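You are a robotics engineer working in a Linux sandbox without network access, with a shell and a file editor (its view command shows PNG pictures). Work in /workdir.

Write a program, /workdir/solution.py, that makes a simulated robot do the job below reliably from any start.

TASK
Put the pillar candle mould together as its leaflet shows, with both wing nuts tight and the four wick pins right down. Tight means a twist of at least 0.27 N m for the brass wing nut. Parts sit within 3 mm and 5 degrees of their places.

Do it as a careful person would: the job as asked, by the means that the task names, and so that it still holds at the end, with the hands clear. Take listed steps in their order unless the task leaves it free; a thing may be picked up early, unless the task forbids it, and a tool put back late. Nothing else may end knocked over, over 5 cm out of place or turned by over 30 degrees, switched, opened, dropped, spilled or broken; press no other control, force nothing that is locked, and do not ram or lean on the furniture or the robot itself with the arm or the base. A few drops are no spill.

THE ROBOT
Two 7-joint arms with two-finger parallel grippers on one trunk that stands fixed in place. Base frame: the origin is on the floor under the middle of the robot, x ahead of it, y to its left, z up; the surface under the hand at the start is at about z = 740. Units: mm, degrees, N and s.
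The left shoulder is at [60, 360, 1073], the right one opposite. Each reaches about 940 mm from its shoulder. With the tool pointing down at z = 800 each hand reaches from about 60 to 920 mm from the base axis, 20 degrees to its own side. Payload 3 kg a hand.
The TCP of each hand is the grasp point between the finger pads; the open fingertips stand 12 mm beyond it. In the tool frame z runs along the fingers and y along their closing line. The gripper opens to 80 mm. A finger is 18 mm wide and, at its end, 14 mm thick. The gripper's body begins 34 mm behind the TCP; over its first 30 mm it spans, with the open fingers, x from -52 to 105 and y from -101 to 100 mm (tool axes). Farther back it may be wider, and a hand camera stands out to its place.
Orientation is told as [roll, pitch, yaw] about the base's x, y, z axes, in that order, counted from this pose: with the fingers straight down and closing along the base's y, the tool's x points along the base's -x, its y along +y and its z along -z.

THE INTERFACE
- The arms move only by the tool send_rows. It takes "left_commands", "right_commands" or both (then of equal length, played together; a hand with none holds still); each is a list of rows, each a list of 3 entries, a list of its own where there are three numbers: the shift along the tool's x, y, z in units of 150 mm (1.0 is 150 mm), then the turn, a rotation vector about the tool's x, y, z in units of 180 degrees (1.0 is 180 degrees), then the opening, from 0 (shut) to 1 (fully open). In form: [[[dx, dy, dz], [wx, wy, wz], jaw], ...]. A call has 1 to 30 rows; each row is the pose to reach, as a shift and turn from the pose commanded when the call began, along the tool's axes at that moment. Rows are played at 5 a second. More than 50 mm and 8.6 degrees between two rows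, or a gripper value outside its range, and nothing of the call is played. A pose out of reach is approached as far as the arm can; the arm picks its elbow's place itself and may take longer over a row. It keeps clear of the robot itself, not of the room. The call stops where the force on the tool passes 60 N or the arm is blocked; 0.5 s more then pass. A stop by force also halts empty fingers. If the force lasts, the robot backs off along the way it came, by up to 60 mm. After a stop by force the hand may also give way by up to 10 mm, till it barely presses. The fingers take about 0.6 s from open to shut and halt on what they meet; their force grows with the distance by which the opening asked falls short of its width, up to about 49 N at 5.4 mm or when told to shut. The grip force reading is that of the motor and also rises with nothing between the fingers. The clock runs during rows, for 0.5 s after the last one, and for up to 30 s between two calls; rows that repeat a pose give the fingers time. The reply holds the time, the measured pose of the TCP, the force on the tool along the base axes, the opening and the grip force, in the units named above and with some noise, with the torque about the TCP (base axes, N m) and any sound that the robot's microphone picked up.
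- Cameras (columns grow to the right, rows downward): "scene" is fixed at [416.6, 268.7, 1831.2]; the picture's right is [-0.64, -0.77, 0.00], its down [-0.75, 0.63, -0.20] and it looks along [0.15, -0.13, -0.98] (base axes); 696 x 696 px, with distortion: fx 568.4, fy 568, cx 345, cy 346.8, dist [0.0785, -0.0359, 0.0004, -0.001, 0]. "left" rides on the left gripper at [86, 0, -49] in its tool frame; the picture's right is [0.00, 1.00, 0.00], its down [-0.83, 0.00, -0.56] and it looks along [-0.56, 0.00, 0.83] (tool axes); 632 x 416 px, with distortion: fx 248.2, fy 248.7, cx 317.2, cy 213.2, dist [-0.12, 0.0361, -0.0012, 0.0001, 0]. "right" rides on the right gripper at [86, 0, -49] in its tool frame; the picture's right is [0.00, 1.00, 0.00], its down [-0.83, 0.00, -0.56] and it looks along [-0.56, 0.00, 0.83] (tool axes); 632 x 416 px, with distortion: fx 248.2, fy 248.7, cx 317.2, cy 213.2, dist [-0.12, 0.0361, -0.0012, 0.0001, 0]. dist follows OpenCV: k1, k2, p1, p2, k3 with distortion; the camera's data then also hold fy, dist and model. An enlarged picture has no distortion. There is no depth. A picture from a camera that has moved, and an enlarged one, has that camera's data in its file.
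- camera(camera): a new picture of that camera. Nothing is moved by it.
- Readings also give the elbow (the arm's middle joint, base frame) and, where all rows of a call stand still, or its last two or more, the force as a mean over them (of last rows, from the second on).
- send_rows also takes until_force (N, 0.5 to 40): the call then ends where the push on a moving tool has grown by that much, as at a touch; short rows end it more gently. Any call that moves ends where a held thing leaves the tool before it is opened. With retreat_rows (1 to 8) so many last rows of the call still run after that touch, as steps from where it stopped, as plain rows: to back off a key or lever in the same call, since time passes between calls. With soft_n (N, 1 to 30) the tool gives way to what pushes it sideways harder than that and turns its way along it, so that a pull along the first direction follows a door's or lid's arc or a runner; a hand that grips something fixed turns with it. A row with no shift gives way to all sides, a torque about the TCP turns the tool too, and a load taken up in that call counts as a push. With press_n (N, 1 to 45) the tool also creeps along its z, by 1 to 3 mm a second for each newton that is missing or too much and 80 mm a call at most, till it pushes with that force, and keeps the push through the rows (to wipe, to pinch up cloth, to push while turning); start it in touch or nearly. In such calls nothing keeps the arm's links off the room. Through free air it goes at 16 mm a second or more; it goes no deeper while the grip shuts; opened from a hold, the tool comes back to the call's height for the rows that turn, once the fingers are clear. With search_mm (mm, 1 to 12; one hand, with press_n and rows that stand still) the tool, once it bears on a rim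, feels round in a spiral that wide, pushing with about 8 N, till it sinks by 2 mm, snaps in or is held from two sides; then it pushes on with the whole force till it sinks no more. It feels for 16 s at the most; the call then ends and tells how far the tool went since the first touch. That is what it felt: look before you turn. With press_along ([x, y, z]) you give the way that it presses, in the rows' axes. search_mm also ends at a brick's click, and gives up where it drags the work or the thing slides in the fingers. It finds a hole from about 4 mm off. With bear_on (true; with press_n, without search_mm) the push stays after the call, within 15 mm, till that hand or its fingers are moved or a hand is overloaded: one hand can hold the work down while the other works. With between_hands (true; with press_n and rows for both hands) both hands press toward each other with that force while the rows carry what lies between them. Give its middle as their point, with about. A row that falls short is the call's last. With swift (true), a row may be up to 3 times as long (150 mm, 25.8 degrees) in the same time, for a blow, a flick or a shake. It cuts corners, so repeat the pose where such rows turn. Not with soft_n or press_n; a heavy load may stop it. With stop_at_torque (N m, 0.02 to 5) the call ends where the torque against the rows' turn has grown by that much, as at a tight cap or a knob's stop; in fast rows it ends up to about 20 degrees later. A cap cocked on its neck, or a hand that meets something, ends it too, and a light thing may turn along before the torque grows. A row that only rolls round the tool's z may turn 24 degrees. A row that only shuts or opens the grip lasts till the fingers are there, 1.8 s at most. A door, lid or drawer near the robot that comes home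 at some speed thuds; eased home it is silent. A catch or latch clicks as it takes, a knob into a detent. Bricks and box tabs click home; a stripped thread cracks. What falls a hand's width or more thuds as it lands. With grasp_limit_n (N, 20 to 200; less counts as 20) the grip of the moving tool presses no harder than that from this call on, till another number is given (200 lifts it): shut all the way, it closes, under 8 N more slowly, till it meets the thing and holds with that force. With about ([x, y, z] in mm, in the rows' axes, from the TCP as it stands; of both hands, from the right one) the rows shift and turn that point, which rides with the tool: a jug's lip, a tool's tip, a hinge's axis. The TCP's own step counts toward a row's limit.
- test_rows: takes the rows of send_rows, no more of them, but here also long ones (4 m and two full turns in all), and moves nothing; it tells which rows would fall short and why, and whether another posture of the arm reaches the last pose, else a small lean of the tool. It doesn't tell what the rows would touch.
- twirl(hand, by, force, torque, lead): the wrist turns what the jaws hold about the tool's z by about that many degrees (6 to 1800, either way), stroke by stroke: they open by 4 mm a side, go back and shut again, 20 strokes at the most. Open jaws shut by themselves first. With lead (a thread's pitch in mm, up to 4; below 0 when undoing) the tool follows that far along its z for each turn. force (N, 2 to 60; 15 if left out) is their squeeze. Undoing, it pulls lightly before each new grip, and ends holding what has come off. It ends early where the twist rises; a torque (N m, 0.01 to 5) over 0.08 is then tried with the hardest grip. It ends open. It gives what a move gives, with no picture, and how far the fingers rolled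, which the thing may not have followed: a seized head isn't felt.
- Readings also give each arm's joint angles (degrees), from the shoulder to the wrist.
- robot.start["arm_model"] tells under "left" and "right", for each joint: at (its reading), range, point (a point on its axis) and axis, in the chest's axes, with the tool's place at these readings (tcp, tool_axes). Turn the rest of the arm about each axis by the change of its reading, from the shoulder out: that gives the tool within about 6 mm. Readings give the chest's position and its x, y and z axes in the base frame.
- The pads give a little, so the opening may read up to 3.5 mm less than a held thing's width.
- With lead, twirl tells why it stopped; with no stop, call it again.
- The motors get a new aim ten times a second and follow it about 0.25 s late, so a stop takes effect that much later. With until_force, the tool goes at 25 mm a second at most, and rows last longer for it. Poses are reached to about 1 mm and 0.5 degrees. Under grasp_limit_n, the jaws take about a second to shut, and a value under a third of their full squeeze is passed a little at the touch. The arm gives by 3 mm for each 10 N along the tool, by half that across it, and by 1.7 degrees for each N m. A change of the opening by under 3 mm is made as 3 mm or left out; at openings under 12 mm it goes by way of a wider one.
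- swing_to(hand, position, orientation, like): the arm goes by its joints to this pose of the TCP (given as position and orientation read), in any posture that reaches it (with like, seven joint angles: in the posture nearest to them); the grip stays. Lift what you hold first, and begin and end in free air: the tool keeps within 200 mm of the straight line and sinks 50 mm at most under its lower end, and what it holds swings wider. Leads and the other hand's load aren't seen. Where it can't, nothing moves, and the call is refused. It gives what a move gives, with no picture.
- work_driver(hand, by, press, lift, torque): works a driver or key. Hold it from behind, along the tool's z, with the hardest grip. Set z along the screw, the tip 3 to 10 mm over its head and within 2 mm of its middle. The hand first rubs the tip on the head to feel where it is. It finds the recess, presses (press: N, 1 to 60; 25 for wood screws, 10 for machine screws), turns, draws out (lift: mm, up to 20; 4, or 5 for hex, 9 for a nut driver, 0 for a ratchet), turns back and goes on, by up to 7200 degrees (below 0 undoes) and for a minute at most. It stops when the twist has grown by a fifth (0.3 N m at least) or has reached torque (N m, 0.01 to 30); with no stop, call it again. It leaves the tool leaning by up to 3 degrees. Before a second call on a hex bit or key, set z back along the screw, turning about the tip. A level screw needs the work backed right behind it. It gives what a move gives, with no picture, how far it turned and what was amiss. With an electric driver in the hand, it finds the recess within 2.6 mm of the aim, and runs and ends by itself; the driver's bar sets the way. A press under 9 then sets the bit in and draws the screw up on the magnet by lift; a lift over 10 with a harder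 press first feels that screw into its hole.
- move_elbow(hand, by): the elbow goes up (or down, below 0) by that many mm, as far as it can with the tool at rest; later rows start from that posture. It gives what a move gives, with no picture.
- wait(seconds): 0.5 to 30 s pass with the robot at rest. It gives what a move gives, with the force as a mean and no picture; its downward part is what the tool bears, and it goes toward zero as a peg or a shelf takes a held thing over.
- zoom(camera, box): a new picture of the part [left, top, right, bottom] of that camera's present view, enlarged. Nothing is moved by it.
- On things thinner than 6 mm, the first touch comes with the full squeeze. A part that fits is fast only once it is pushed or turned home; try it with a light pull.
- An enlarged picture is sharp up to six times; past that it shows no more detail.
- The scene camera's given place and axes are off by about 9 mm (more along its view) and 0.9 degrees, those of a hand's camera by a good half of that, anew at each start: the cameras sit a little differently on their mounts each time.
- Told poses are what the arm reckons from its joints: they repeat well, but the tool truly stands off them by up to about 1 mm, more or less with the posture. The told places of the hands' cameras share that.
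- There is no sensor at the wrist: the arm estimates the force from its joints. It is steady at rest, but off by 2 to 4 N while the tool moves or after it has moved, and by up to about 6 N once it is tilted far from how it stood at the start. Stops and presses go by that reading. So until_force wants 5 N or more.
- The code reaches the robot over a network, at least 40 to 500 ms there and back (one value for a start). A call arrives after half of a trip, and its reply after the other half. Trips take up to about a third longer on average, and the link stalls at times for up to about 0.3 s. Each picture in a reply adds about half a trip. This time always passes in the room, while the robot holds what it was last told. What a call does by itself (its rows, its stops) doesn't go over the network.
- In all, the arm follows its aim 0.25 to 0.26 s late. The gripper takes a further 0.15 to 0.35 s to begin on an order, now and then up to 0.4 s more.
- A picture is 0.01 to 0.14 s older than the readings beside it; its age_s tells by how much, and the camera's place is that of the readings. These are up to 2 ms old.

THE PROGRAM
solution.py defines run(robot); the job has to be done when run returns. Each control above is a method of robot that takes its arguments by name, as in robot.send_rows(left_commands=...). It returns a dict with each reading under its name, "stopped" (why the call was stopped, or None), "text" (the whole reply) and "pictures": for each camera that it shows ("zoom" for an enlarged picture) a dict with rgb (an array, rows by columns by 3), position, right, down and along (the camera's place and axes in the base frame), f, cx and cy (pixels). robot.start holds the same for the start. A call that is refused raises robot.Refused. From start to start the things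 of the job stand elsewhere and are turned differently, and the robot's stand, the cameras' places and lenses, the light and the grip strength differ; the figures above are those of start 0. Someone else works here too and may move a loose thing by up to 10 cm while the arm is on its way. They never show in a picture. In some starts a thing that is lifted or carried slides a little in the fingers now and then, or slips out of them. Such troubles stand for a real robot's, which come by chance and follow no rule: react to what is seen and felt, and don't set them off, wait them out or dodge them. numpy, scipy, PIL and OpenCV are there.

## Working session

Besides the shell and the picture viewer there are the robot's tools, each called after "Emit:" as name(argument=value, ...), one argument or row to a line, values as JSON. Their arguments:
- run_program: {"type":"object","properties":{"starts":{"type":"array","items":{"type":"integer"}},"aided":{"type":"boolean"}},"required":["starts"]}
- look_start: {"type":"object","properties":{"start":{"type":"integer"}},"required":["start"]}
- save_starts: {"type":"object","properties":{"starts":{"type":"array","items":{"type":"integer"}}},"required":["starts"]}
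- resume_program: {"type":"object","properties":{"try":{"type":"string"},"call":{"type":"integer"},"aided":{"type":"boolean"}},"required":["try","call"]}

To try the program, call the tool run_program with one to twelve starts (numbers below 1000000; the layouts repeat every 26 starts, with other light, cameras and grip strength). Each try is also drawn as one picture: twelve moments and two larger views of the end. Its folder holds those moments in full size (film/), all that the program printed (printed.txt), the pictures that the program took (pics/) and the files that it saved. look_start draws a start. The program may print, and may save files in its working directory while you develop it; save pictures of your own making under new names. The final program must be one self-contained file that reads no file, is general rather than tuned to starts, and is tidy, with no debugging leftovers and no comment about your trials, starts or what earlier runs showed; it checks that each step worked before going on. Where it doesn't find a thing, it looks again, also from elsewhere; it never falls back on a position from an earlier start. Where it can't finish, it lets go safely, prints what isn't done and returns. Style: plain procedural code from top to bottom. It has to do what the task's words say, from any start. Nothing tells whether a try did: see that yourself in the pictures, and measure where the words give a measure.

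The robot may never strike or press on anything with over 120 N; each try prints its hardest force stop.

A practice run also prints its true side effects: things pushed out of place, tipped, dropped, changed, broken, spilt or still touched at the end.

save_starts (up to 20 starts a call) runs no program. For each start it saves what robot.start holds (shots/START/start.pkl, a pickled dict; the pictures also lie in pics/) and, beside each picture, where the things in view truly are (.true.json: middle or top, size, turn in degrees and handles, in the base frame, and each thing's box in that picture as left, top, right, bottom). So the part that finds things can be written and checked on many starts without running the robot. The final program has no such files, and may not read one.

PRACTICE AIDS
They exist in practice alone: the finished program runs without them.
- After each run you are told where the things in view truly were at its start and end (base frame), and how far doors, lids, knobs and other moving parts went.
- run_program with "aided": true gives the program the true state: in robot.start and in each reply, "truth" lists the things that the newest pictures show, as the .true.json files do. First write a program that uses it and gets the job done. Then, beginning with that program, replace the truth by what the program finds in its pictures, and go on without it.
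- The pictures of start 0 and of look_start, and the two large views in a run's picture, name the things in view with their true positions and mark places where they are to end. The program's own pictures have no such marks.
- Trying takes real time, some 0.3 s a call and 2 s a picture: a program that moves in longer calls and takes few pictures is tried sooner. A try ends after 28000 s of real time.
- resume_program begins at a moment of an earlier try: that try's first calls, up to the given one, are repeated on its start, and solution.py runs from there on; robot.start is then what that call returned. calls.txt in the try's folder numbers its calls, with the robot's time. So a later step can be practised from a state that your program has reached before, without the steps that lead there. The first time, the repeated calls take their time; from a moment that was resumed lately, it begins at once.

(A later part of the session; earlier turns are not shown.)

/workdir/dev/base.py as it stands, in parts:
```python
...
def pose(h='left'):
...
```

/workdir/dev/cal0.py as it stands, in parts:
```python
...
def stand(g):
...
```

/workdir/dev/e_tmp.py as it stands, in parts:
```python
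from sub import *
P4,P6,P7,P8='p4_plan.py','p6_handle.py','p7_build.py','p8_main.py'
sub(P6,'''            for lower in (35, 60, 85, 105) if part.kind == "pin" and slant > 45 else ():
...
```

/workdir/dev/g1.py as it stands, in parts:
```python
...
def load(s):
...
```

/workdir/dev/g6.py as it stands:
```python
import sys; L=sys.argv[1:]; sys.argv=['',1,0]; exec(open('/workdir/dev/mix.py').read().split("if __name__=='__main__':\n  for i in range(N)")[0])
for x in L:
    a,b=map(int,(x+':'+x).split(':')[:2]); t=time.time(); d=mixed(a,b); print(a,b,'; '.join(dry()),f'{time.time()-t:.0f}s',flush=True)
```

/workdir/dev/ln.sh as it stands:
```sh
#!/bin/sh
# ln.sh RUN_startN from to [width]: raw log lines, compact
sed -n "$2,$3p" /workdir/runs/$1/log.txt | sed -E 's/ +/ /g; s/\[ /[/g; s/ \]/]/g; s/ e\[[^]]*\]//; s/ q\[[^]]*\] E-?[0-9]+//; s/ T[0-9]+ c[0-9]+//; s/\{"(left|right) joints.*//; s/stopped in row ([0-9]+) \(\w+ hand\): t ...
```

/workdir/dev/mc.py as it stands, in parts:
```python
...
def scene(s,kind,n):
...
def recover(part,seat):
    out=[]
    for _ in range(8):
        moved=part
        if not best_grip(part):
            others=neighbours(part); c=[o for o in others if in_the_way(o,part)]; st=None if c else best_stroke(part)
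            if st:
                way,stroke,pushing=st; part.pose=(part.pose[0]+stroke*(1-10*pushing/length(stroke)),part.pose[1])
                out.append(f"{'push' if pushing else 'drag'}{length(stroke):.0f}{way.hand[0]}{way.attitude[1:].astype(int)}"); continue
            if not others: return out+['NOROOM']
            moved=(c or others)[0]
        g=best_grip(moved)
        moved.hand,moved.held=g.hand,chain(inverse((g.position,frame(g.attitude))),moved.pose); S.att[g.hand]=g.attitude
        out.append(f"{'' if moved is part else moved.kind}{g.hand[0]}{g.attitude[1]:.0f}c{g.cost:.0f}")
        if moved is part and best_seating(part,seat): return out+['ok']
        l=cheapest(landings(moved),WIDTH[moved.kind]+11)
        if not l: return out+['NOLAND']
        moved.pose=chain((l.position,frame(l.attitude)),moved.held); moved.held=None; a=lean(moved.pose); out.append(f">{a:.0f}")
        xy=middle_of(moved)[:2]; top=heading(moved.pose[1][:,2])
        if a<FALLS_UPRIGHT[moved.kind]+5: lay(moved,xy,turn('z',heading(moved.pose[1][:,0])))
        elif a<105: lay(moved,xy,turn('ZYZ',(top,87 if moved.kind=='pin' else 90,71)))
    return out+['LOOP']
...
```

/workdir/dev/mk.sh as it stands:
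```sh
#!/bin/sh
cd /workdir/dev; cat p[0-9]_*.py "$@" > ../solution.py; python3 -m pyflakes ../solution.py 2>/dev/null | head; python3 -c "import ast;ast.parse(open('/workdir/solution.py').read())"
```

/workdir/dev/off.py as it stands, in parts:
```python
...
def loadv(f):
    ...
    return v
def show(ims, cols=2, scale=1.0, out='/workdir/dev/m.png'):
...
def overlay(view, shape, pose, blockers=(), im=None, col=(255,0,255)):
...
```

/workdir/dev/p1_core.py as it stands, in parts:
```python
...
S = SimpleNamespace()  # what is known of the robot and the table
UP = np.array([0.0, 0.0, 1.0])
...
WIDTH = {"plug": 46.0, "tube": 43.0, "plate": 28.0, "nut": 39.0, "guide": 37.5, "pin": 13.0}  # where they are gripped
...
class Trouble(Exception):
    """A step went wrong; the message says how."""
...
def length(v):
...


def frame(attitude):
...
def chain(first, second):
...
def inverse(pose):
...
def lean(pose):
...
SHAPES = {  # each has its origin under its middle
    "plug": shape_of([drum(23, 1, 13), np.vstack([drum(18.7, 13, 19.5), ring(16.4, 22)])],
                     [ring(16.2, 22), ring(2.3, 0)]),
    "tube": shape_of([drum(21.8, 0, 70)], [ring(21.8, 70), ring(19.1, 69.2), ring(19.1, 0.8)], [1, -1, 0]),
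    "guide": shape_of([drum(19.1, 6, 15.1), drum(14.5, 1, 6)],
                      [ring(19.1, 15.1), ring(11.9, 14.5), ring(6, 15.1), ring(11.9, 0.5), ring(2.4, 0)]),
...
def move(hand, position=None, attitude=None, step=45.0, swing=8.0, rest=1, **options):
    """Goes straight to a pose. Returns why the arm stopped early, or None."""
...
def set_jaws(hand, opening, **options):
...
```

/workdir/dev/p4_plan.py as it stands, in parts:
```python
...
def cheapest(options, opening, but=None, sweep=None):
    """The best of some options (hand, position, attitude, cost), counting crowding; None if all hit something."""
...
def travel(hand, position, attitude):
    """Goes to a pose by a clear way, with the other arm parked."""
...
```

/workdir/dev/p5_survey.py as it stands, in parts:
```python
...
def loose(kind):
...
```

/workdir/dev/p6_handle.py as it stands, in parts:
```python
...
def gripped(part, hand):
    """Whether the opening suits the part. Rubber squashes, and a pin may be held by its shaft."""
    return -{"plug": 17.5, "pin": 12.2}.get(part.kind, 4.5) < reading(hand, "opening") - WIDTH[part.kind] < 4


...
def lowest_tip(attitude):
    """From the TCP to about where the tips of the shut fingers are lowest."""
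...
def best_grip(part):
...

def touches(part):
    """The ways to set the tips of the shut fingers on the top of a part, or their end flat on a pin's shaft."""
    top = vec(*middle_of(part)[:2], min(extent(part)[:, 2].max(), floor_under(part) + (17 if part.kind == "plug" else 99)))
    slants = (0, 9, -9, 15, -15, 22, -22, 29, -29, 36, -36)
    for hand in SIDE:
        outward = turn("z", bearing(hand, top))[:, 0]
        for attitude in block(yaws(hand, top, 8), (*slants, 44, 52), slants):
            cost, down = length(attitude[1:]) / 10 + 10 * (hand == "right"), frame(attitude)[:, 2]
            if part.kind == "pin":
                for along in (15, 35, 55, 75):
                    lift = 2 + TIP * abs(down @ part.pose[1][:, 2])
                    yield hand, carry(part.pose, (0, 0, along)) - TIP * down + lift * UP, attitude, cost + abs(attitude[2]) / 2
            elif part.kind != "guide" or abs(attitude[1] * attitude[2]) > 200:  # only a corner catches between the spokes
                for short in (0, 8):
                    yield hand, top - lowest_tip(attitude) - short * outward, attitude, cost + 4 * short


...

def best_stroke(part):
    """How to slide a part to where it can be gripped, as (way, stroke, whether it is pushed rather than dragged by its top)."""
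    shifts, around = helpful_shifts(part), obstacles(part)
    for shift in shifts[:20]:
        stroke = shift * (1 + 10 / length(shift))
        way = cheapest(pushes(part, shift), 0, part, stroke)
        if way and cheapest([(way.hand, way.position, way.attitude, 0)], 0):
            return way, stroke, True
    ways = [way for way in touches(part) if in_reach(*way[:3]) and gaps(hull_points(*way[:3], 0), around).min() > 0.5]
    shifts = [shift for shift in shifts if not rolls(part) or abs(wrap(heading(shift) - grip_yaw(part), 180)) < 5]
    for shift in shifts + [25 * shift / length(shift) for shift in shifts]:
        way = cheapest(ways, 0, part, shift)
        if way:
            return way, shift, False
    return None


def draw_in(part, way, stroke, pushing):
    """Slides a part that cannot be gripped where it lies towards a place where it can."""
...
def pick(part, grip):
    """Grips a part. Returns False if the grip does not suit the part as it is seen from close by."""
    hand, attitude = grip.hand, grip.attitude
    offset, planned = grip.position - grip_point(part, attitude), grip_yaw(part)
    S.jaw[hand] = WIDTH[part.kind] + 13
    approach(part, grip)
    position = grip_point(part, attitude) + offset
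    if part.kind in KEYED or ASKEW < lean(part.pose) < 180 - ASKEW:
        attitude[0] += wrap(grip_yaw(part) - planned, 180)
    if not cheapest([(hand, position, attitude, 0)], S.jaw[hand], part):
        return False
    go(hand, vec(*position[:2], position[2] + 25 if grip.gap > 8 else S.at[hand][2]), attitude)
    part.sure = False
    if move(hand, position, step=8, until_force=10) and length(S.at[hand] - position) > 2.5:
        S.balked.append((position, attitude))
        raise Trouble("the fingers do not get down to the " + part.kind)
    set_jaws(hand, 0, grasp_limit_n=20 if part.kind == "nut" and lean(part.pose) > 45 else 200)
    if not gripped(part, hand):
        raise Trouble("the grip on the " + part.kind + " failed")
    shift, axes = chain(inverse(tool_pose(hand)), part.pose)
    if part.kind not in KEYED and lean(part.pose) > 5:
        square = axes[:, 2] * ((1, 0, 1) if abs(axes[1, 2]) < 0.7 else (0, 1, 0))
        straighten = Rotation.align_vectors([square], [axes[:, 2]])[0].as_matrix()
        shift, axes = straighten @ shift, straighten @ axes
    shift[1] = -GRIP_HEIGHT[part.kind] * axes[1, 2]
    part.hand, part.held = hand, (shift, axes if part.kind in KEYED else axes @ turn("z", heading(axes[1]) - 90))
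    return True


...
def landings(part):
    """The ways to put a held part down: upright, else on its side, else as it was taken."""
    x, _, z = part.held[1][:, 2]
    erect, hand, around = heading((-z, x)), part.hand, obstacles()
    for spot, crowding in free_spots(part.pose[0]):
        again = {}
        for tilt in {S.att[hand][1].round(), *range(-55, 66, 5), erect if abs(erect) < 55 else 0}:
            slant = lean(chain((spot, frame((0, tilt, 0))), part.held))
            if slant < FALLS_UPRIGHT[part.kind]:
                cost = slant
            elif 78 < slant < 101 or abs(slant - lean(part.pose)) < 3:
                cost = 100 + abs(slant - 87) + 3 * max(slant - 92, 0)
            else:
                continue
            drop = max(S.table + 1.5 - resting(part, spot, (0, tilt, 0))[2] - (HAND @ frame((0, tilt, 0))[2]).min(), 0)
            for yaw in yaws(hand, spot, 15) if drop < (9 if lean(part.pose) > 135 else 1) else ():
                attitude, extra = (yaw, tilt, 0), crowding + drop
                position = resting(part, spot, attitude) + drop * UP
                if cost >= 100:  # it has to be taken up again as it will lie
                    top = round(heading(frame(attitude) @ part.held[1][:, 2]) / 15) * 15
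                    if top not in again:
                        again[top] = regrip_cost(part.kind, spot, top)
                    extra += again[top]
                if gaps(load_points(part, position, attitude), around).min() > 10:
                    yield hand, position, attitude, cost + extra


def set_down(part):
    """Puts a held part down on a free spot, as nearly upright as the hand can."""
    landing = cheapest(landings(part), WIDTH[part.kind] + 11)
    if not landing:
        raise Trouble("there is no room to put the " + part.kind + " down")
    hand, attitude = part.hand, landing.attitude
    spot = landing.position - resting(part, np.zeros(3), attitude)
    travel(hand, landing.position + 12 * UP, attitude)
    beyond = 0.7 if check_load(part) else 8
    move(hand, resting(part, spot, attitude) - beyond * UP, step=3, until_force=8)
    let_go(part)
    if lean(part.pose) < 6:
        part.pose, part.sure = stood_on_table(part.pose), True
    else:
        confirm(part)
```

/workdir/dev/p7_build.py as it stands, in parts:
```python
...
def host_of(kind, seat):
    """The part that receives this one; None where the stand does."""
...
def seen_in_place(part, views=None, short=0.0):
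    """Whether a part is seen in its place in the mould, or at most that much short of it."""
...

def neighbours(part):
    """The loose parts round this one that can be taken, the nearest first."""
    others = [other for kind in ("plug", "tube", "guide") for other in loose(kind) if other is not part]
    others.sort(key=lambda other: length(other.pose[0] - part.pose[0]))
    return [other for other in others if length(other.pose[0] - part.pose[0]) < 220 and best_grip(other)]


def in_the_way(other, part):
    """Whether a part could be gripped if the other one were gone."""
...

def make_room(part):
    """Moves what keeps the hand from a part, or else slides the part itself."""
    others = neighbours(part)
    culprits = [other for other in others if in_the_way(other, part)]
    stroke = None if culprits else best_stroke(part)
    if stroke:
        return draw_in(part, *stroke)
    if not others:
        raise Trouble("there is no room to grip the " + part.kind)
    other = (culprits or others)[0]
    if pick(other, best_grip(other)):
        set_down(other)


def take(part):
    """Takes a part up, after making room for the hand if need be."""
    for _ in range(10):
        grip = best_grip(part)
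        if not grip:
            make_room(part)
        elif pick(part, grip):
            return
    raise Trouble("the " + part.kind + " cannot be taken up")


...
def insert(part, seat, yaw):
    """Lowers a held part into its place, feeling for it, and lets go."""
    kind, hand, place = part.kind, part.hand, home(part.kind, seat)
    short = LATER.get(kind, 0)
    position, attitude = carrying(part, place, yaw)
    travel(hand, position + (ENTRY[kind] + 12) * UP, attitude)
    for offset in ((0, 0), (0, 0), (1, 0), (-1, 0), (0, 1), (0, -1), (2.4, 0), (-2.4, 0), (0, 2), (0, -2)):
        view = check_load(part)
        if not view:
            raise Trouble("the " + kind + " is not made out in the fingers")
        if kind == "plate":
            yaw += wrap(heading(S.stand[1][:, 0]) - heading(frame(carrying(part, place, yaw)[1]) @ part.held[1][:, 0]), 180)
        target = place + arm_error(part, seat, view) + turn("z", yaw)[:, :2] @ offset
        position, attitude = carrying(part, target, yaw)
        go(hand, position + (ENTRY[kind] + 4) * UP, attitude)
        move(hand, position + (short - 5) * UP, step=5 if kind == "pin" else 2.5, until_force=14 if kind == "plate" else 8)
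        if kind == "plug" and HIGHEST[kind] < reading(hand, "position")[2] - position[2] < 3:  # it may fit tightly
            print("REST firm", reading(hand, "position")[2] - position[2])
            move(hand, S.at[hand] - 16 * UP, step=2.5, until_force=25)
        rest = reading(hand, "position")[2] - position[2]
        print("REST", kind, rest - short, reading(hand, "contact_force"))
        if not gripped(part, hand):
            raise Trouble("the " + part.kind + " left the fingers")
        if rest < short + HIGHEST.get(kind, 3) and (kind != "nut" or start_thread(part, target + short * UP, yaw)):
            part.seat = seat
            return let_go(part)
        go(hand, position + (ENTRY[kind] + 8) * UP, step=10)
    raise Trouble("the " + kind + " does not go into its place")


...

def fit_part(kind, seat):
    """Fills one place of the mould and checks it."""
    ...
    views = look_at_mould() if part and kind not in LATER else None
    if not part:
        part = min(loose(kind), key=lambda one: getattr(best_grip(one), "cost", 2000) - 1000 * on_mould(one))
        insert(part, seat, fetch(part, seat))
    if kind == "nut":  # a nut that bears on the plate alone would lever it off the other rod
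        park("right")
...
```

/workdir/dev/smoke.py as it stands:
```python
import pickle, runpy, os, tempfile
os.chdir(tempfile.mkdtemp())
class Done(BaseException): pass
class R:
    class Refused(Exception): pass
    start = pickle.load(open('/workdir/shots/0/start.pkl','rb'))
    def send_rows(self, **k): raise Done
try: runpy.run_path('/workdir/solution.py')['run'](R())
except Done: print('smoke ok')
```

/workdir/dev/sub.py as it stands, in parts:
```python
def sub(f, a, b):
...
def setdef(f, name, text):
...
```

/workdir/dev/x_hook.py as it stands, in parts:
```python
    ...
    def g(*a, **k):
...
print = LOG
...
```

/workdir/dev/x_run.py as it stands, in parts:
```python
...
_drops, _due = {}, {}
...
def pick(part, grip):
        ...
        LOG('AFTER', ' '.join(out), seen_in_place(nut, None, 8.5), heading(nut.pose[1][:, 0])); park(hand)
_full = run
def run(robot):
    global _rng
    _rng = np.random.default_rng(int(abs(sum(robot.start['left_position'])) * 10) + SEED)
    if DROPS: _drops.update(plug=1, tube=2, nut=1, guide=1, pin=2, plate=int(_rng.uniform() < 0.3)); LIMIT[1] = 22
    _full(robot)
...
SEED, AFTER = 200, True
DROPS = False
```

View /workdir/dev/m.png

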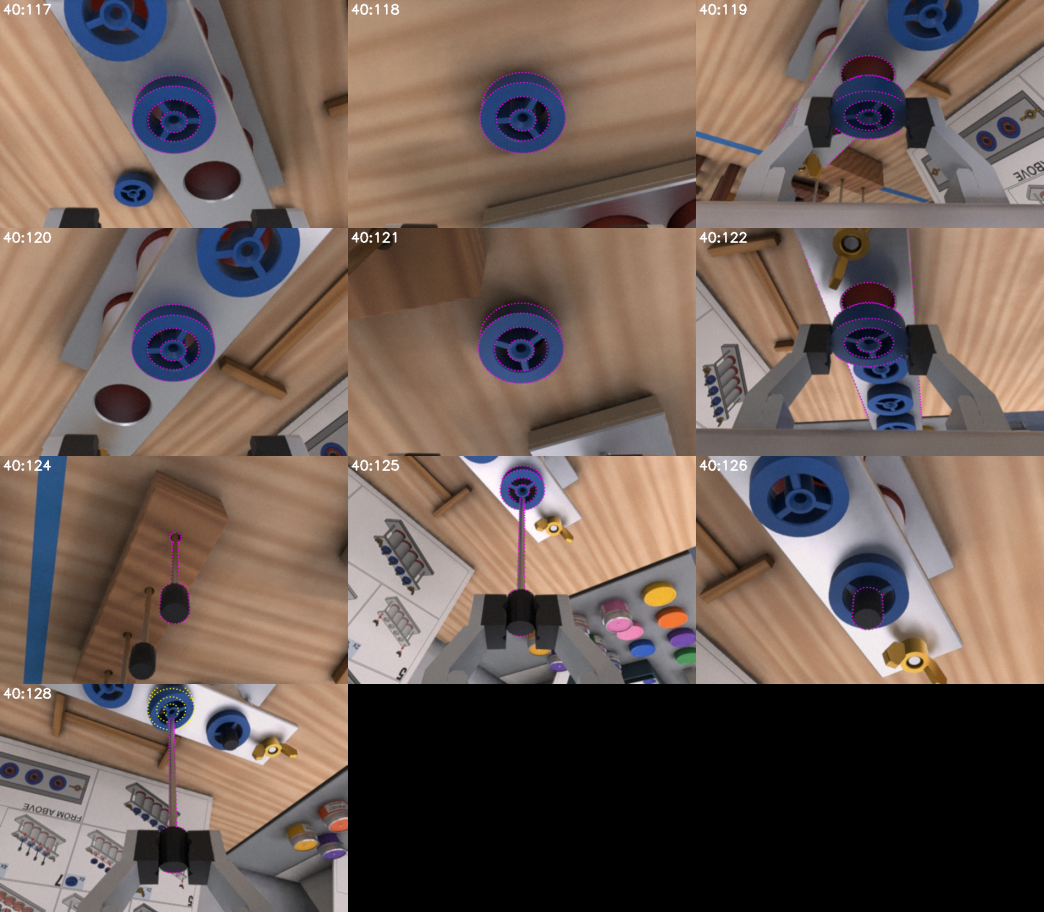

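```bash
cd /workdir/dev; ./ln.sh 053_start40 882 911 125 | grep -v fit| cut -c1-115; python3 - <<'E'
exec(open('/workdir/dev/off.py').read())
d='/workdir/runs/053_start40/'
st=pickle.load(open(d+'pin.state','rb'))
ims=[]
for n in (120,122,123,125,126,128):
    v=loadv(d+f'v{n:03d}.pkl'); im=v.rgb.copy()
    for p in st['parts']:
        if p.kind=='guide': overlay(v,SHAPES['guide'],p.pose,[],im,(255,0,255))
    ims.append(im)
show(ims,2,0.85)
E
```

```text
STATE pin t1098.0
=== pin -81.0 t1098.0 T2724
pick pin@[682.97 -94.95 737.2] namespace(hand='left', position=array([6
 l 2r p[662.8 109.4 921.2] a[76.6 -0.3 0.] F[-0.7 -0.9 -1.8] Tz0.04 o26.1 g0.0 t1099.5 
 l 10r p[683. -95.8 920.9] a[8.9 -0. -0.2] F[-2.6 -2.4 -2.3] Tz0.05 o26.1 g0.0 t1102.1 
 l 3r p[682.8 -94.4 876.5] a[9. -0. -0.1] F[-1.5 -0.3 -0.9] Tz0.16 o26.1 g0.1 t1103.5 
 l 5r p[682.7 -94.5 851.4] a[9. -0. -0.1] F[-1.6 -1.3 -1.2] Tz0.15 o26.1 g0.1 t1105.3 {'uf': 10} 
 l 3r p[682.7 -94.5 851.5] a[9. -0. -0.1] F[-1.5 -1.3 -1.1] Tz0.15 o12.9 g36.3 t1106.8 {'grasp_limit_n': 200} 
insert pin@[680.41 -91.47 737.13] -81.0 48.65
 l 7r p[682. -94.3 992.3] a[9. -0. -0.1] F[-0.7 -1.9 -0.8] Tz0.04 o12.9 g35.9 t1108.9 
 l 10r p[673.7 271. 991.5] a[48.4 -0.8 1.5] F[-1.2 -1.1 -0.9] Tz0.11 o12.9 g35.8 t1111.5 
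 l 2r p[673.9 270.9 969.7] a[48.3 -0.8 1.5] F[-1.4 -0.8 -1.7] Tz0.13 o12.9 g36.5 t1112.5 
ARM [0.19 0.26 0.] 0.91
 l 2r p[673.4 270. 963.1] a[48.6 -1.3 1.5] F[-1. -1.4 -1.7] Tz0.19 o12.9 g35.8 t1113.7 
 l 19r p[673.4 269.7 877.] a[48.7 -1.3 1.5] F[-0.3 -0.4 -1.5] Tz0.25 o12.9 g35.7 t1118.1 {'uf': 8} 
REST pin -5.03 [-0.3 -0.4 -1.5]
 l 3r p[673.4 269.7 877.] a[48.7 -1.3 1.5] F[-0.3 -0.4 -1.4] Tz0.22 o23.8 g0.1 t1119.7 
 l 4r p[672.9 269.3 937.2] a[48.7 -1.3 1.5] F[-0.8 -1.6 -3.2] Tz0.02 o23.8 g0.0 t1121.1 
press_down pin@[674.02 270.06 762.16]
 l 3r p[672.9 269.9 931.4] a[56.9 0.1 0.1] F[0. -1.2 -1.5] Tz0.17 o0.0 g27.8 t1122.3 
 l 2r p[673.1 269.9 917.9] a[56.9 0.1 0.1] F[-0.9 -1.9 -1.6] Tz0.12 o0.0 g27.8 t1123.3 
 l 3r p[673.1 269.9 918.] a[56.9 0.1 0.1] F[-0.9 -2. -1.7] Tz0.09 o0.0 g28.0 t1124.5 
 l 2r p[673.7 269.9 907.6] a[56.9 0.1 0.1] F[-1. -0.3 -1.7] Tz0.32 o0.0 g28.4 t1125.5 
 l 19r p[673.5 270.1 872.9] a[56.9 0.1 0.1] F[-1.4 -1.7 -0.2] Tz0.11 o0.0 g28.4 t1129.6 {'uf': 10} !18 changed by a
PRESS -0.30 [-1.4 -1.7 -0.2] None
 l 2r p[672.5 270.3 875.4] a[56.9 0.1 0.1] F[-0.3 -0.5 -2.2] Tz0.09 o0.0 g28.1 t1130.6 
```

View /workdir/dev/m.png

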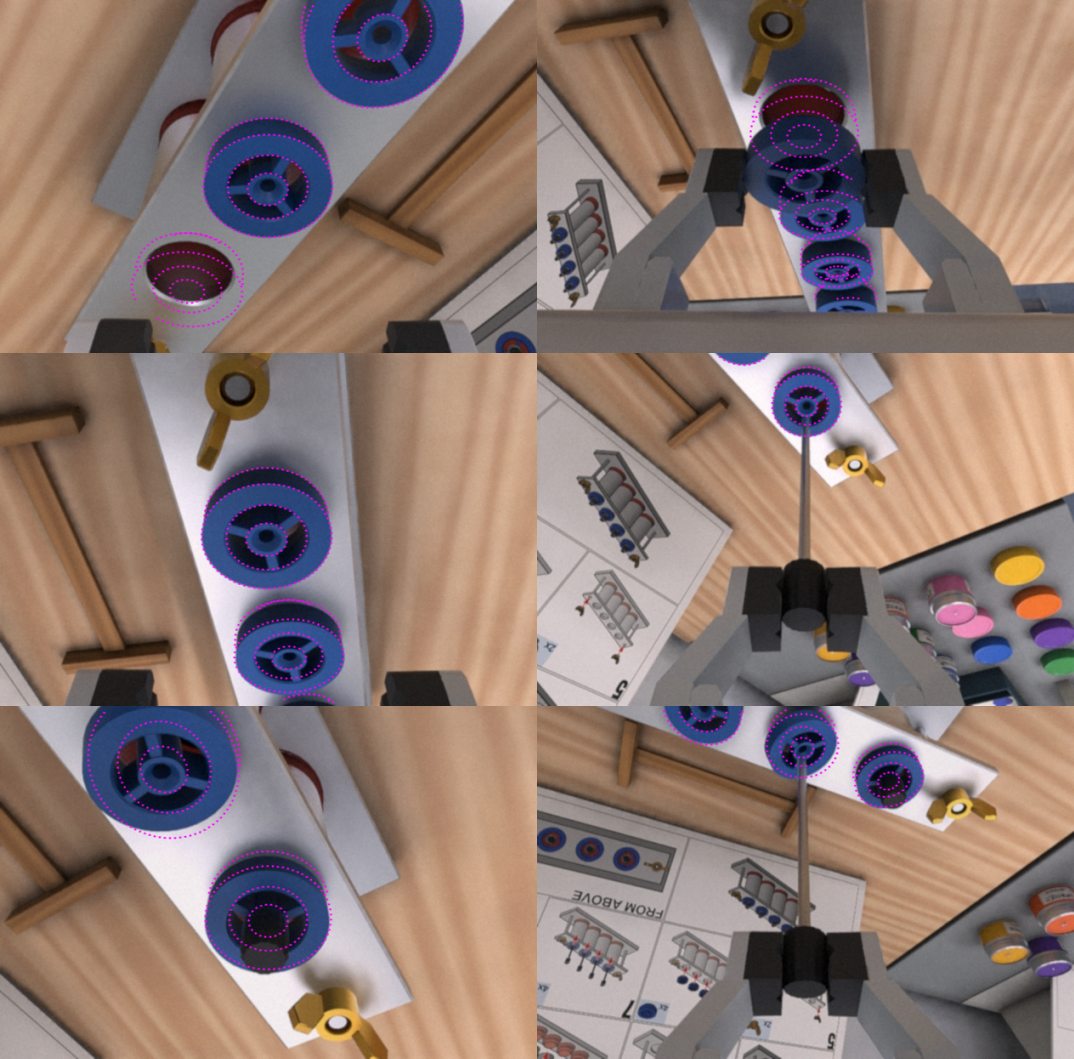

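```bash
cd /workdir/dev; python3 - <<'E'
from sub import *
f='p6_handle.py'
sub(f,'{"plug": 17.5, "pin": 12.2}','{"plug": 28.0, "pin": 12.2}')
sub(f,'''    if not gripped(part, hand):
        raise Trouble("the grip on the " + part.kind + " failed")''','''    if not gripped(part, hand):
        set_jaws(hand, WIDTH[part.kind] + 13)
        raise Trouble("the grip on the " + part.kind + " failed")''')
sub(f,'''def touches(part):
    """The ways to set the tips of the shut fingers on the top of a part, or their end flat on a pin's shaft."""''','''def touches(part, short):
    """The ways to set the shut finger tips on the top of a part, so far short of its middle, or flat on a pin's shaft."""''')
sub(f,'''                for short in (0, 8):
                    yield hand, top - lowest_tip(attitude) - short * outward, attitude, cost + 4 * short''','''                yield hand, top - lowest_tip(attitude) - short * outward, attitude, cost''')
sub(f,'def best_stroke(part):','def best_stroke(part, short=0):')
sub(f,'for way in touches(part) if','for way in touches(part, short) if')
sub(f,'''            elif 78 < slant < 101 or abs(slant - lean(part.pose)) < 3:''','''            elif (0 if part.kind == "pin" else 78) < slant < 101 or abs(slant - lean(part.pose)) < 3:''')
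sub(f,'''    if lean(part.pose) < 6:
        part.pose, part.sure = stood''','''    if lean(part.pose) < 6 and part.kind != "pin":
        part.pose, part.sure = stood''')
f='p7_build.py'
setdef(f,'neighbours','''
def neighbours(part, moved):
    """The loose parts round this one that can be taken and have not been moved yet, the nearest first."""
    others = [other for kind in ("plug", "tube", "guide") for other in loose(kind) if all(other is not one for one in [part, *moved])]
    others.sort(key=lambda other: length(other.pose[0] - part.pose[0]))
    return [other for other in others if length(other.pose[0] - part.pose[0]) < 250 and best_grip(other)]
''')
setdef(f,'make_room','''
def make_room(part, moved):
    """Moves what keeps the hand from a part, or else slides the part itself: by its near side only if nothing else helps."""
    others = neighbours(part, moved)
    culprits = [other for other in others if in_the_way(other, part)]
    for short in () if culprits else (0,) if others else (0, 4, 8):
        stroke = best_stroke(part, short)
        if stroke:
            return draw_in(part, *stroke)
    if not others:
        raise Trouble("there is no room to grip the " + part.kind)
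    other = (culprits or others)[0]
    if pick(other, best_grip(other)):
        set_down(other)
        moved.append(other)
''')
sub(f,'''    for _ in range(10):
        grip = best_grip(part)
        if not grip:
            make_room(part)''','''    moved = []
    for _ in range(14):
        grip = best_grip(part)
        if not grip:
            make_room(part, moved)''')
sub(f,'move(hand, S.at[hand] - 16 * UP, step=2.5, until_force=25)','move(hand, S.at[hand] - 16 * UP, step=1.5, until_force=25)')
sub(f,'''def fit_part(kind, seat):''','''def check_guide(guide):
    """Looks at a guide once more before its pin is fetched."""
    guide.hand, S.jaw["left"] = "left", 50
    travel("left", guide.pose[0] + 80 * UP, (S.att["left"][0], 0, 0))
    if not seen_in_place(guide):
        raise Trouble("a guide is no longer in its place")


def fit_part(kind, seat):''')
sub(f,'''    if not part:
        part = min(loose''','''    if not part:
        if kind == "pin":
            check_guide(host_of(kind, seat))
        part = min(loose''')
sub('p6_handle.py','def best_stroke(part, short=0):','def best_stroke(part, short):')
s=open('mc.py').read()
s=s.replace("    out=[]\n    for _ in range(8):","    out=[]; mv=[]\n    for _ in range(10):").replace("others=neighbours(part);","others=neighbours(part,mv);").replace("st=None if c else best_stroke(part)","st=next(filter(None,(best_stroke(part,sh) for sh in (() if c else (0,) if others else (0,4,8)))),None)").replace("moved=(c or others)[0]","moved=(c or others)[0]; mv.append(moved)")
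open('mc.py','w').write(s)
E
./mk.sh x_hook.py x_run.py; python3 smoke.py
(python3 g6.py 11 15 8 12 > o1.txt 2>&1 &) ; python3 g6.py 15:7 1:26 10:12 > o2.txt 2>&1; sleep 20; cat o1.txt o2.txt
cat > g9.py <<'E'
import sys; sys.argv=['',1,0]; exec(open('/workdir/dev/mc.py').read().split("if __name__")[0])
for s in (14,3,12):
    part,seat=scene(s,'pin',1); g=best_grip(part); part.hand,part.held=g.hand,chain(inverse((g.position,frame(g.attitude))),part.pose); S.att[g.hand]=g.attitude
    l=cheapest(landings(part),24); print(l.position,l.attitude,l.cost,lean(chain((l.position,frame(l.attitude)),part.held)))
E
python3 g9.py
```

```text
smoke ok
11 11 guide[864 -31]d869 drag40r[22 22] r-20c115 >0 l0c0 ok 49s
15 15 plug[938 418]d880 drag25l[ 15 -36] tubel0c0 >0 l-30c34 >0 l0c0 ok; guide[ 888 -139]d857 drag80r[22 29] r-20c70 >0 l0c0 ok 21s
8 8 guide[ 892 -174]d853 drag40r[22 15] r20c118 >0 l0c0 ok 17s
12 12 HOLDr 8s
15 7 plug[957 391]d897 tubel0c0 >0 tubel0c0 >0 drag40l[ 44 -29] l-30c22 >0 l0c0 ok; guide[ 877 -163]d841 drag80r[15 29] r-10c65 >0 l0c0 ok 38s
1 26 plug[961 442]d904 tubel0c0 >0 tubel0c0 >0 NOROOM 24s
10 12 HOLDr; guide[869  20]d878 drag40r[ 44 -15] l-20c20 ok 16s
[498.95  55.67 763.02] [-92.47  65.     0.  ] 114.23169692210938 75.0
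[475.82 156.49 779.49] [46.19 65.    0.  ] 123.6384418436115 65.0
[470.22 180.44 793.99] [63.43 65.    0.  ] 123.75939331176524 65.0
```

```bash
cd /workdir/dev; python3 - <<'E'
s=open('x_run.py').read()
if '_sv = survey' not in s:
    s=s.replace("_full = run\n",'''_sv = survey
def survey():
    _sv()
    if S.stand[0][1] > 290: _drops.clear()
_ae = arm_error
def arm_error(part, seat, view):
    if part.kind == 'pin' and _drops.pop('pindown', 0): raise Trouble('forced pin set-down')
    return _ae(part, seat, view)
_full = run
''').replace("pin=2, plate","pin=1, pindown=1, plate").replace("DROPS = False","DROPS = True")
    open('x_run.py','w').write(s)
E
./mk.sh x_hook.py x_run.py; python3 smoke.py; tail -3 x_run.py; grep -c "check_guide" ../solution.py
```

```text
smoke ok
        except (SystemError, Trouble) as e: LOG("AFTER stopped:", e)
SEED, AFTER = 200, True
DROPS = True
2
```

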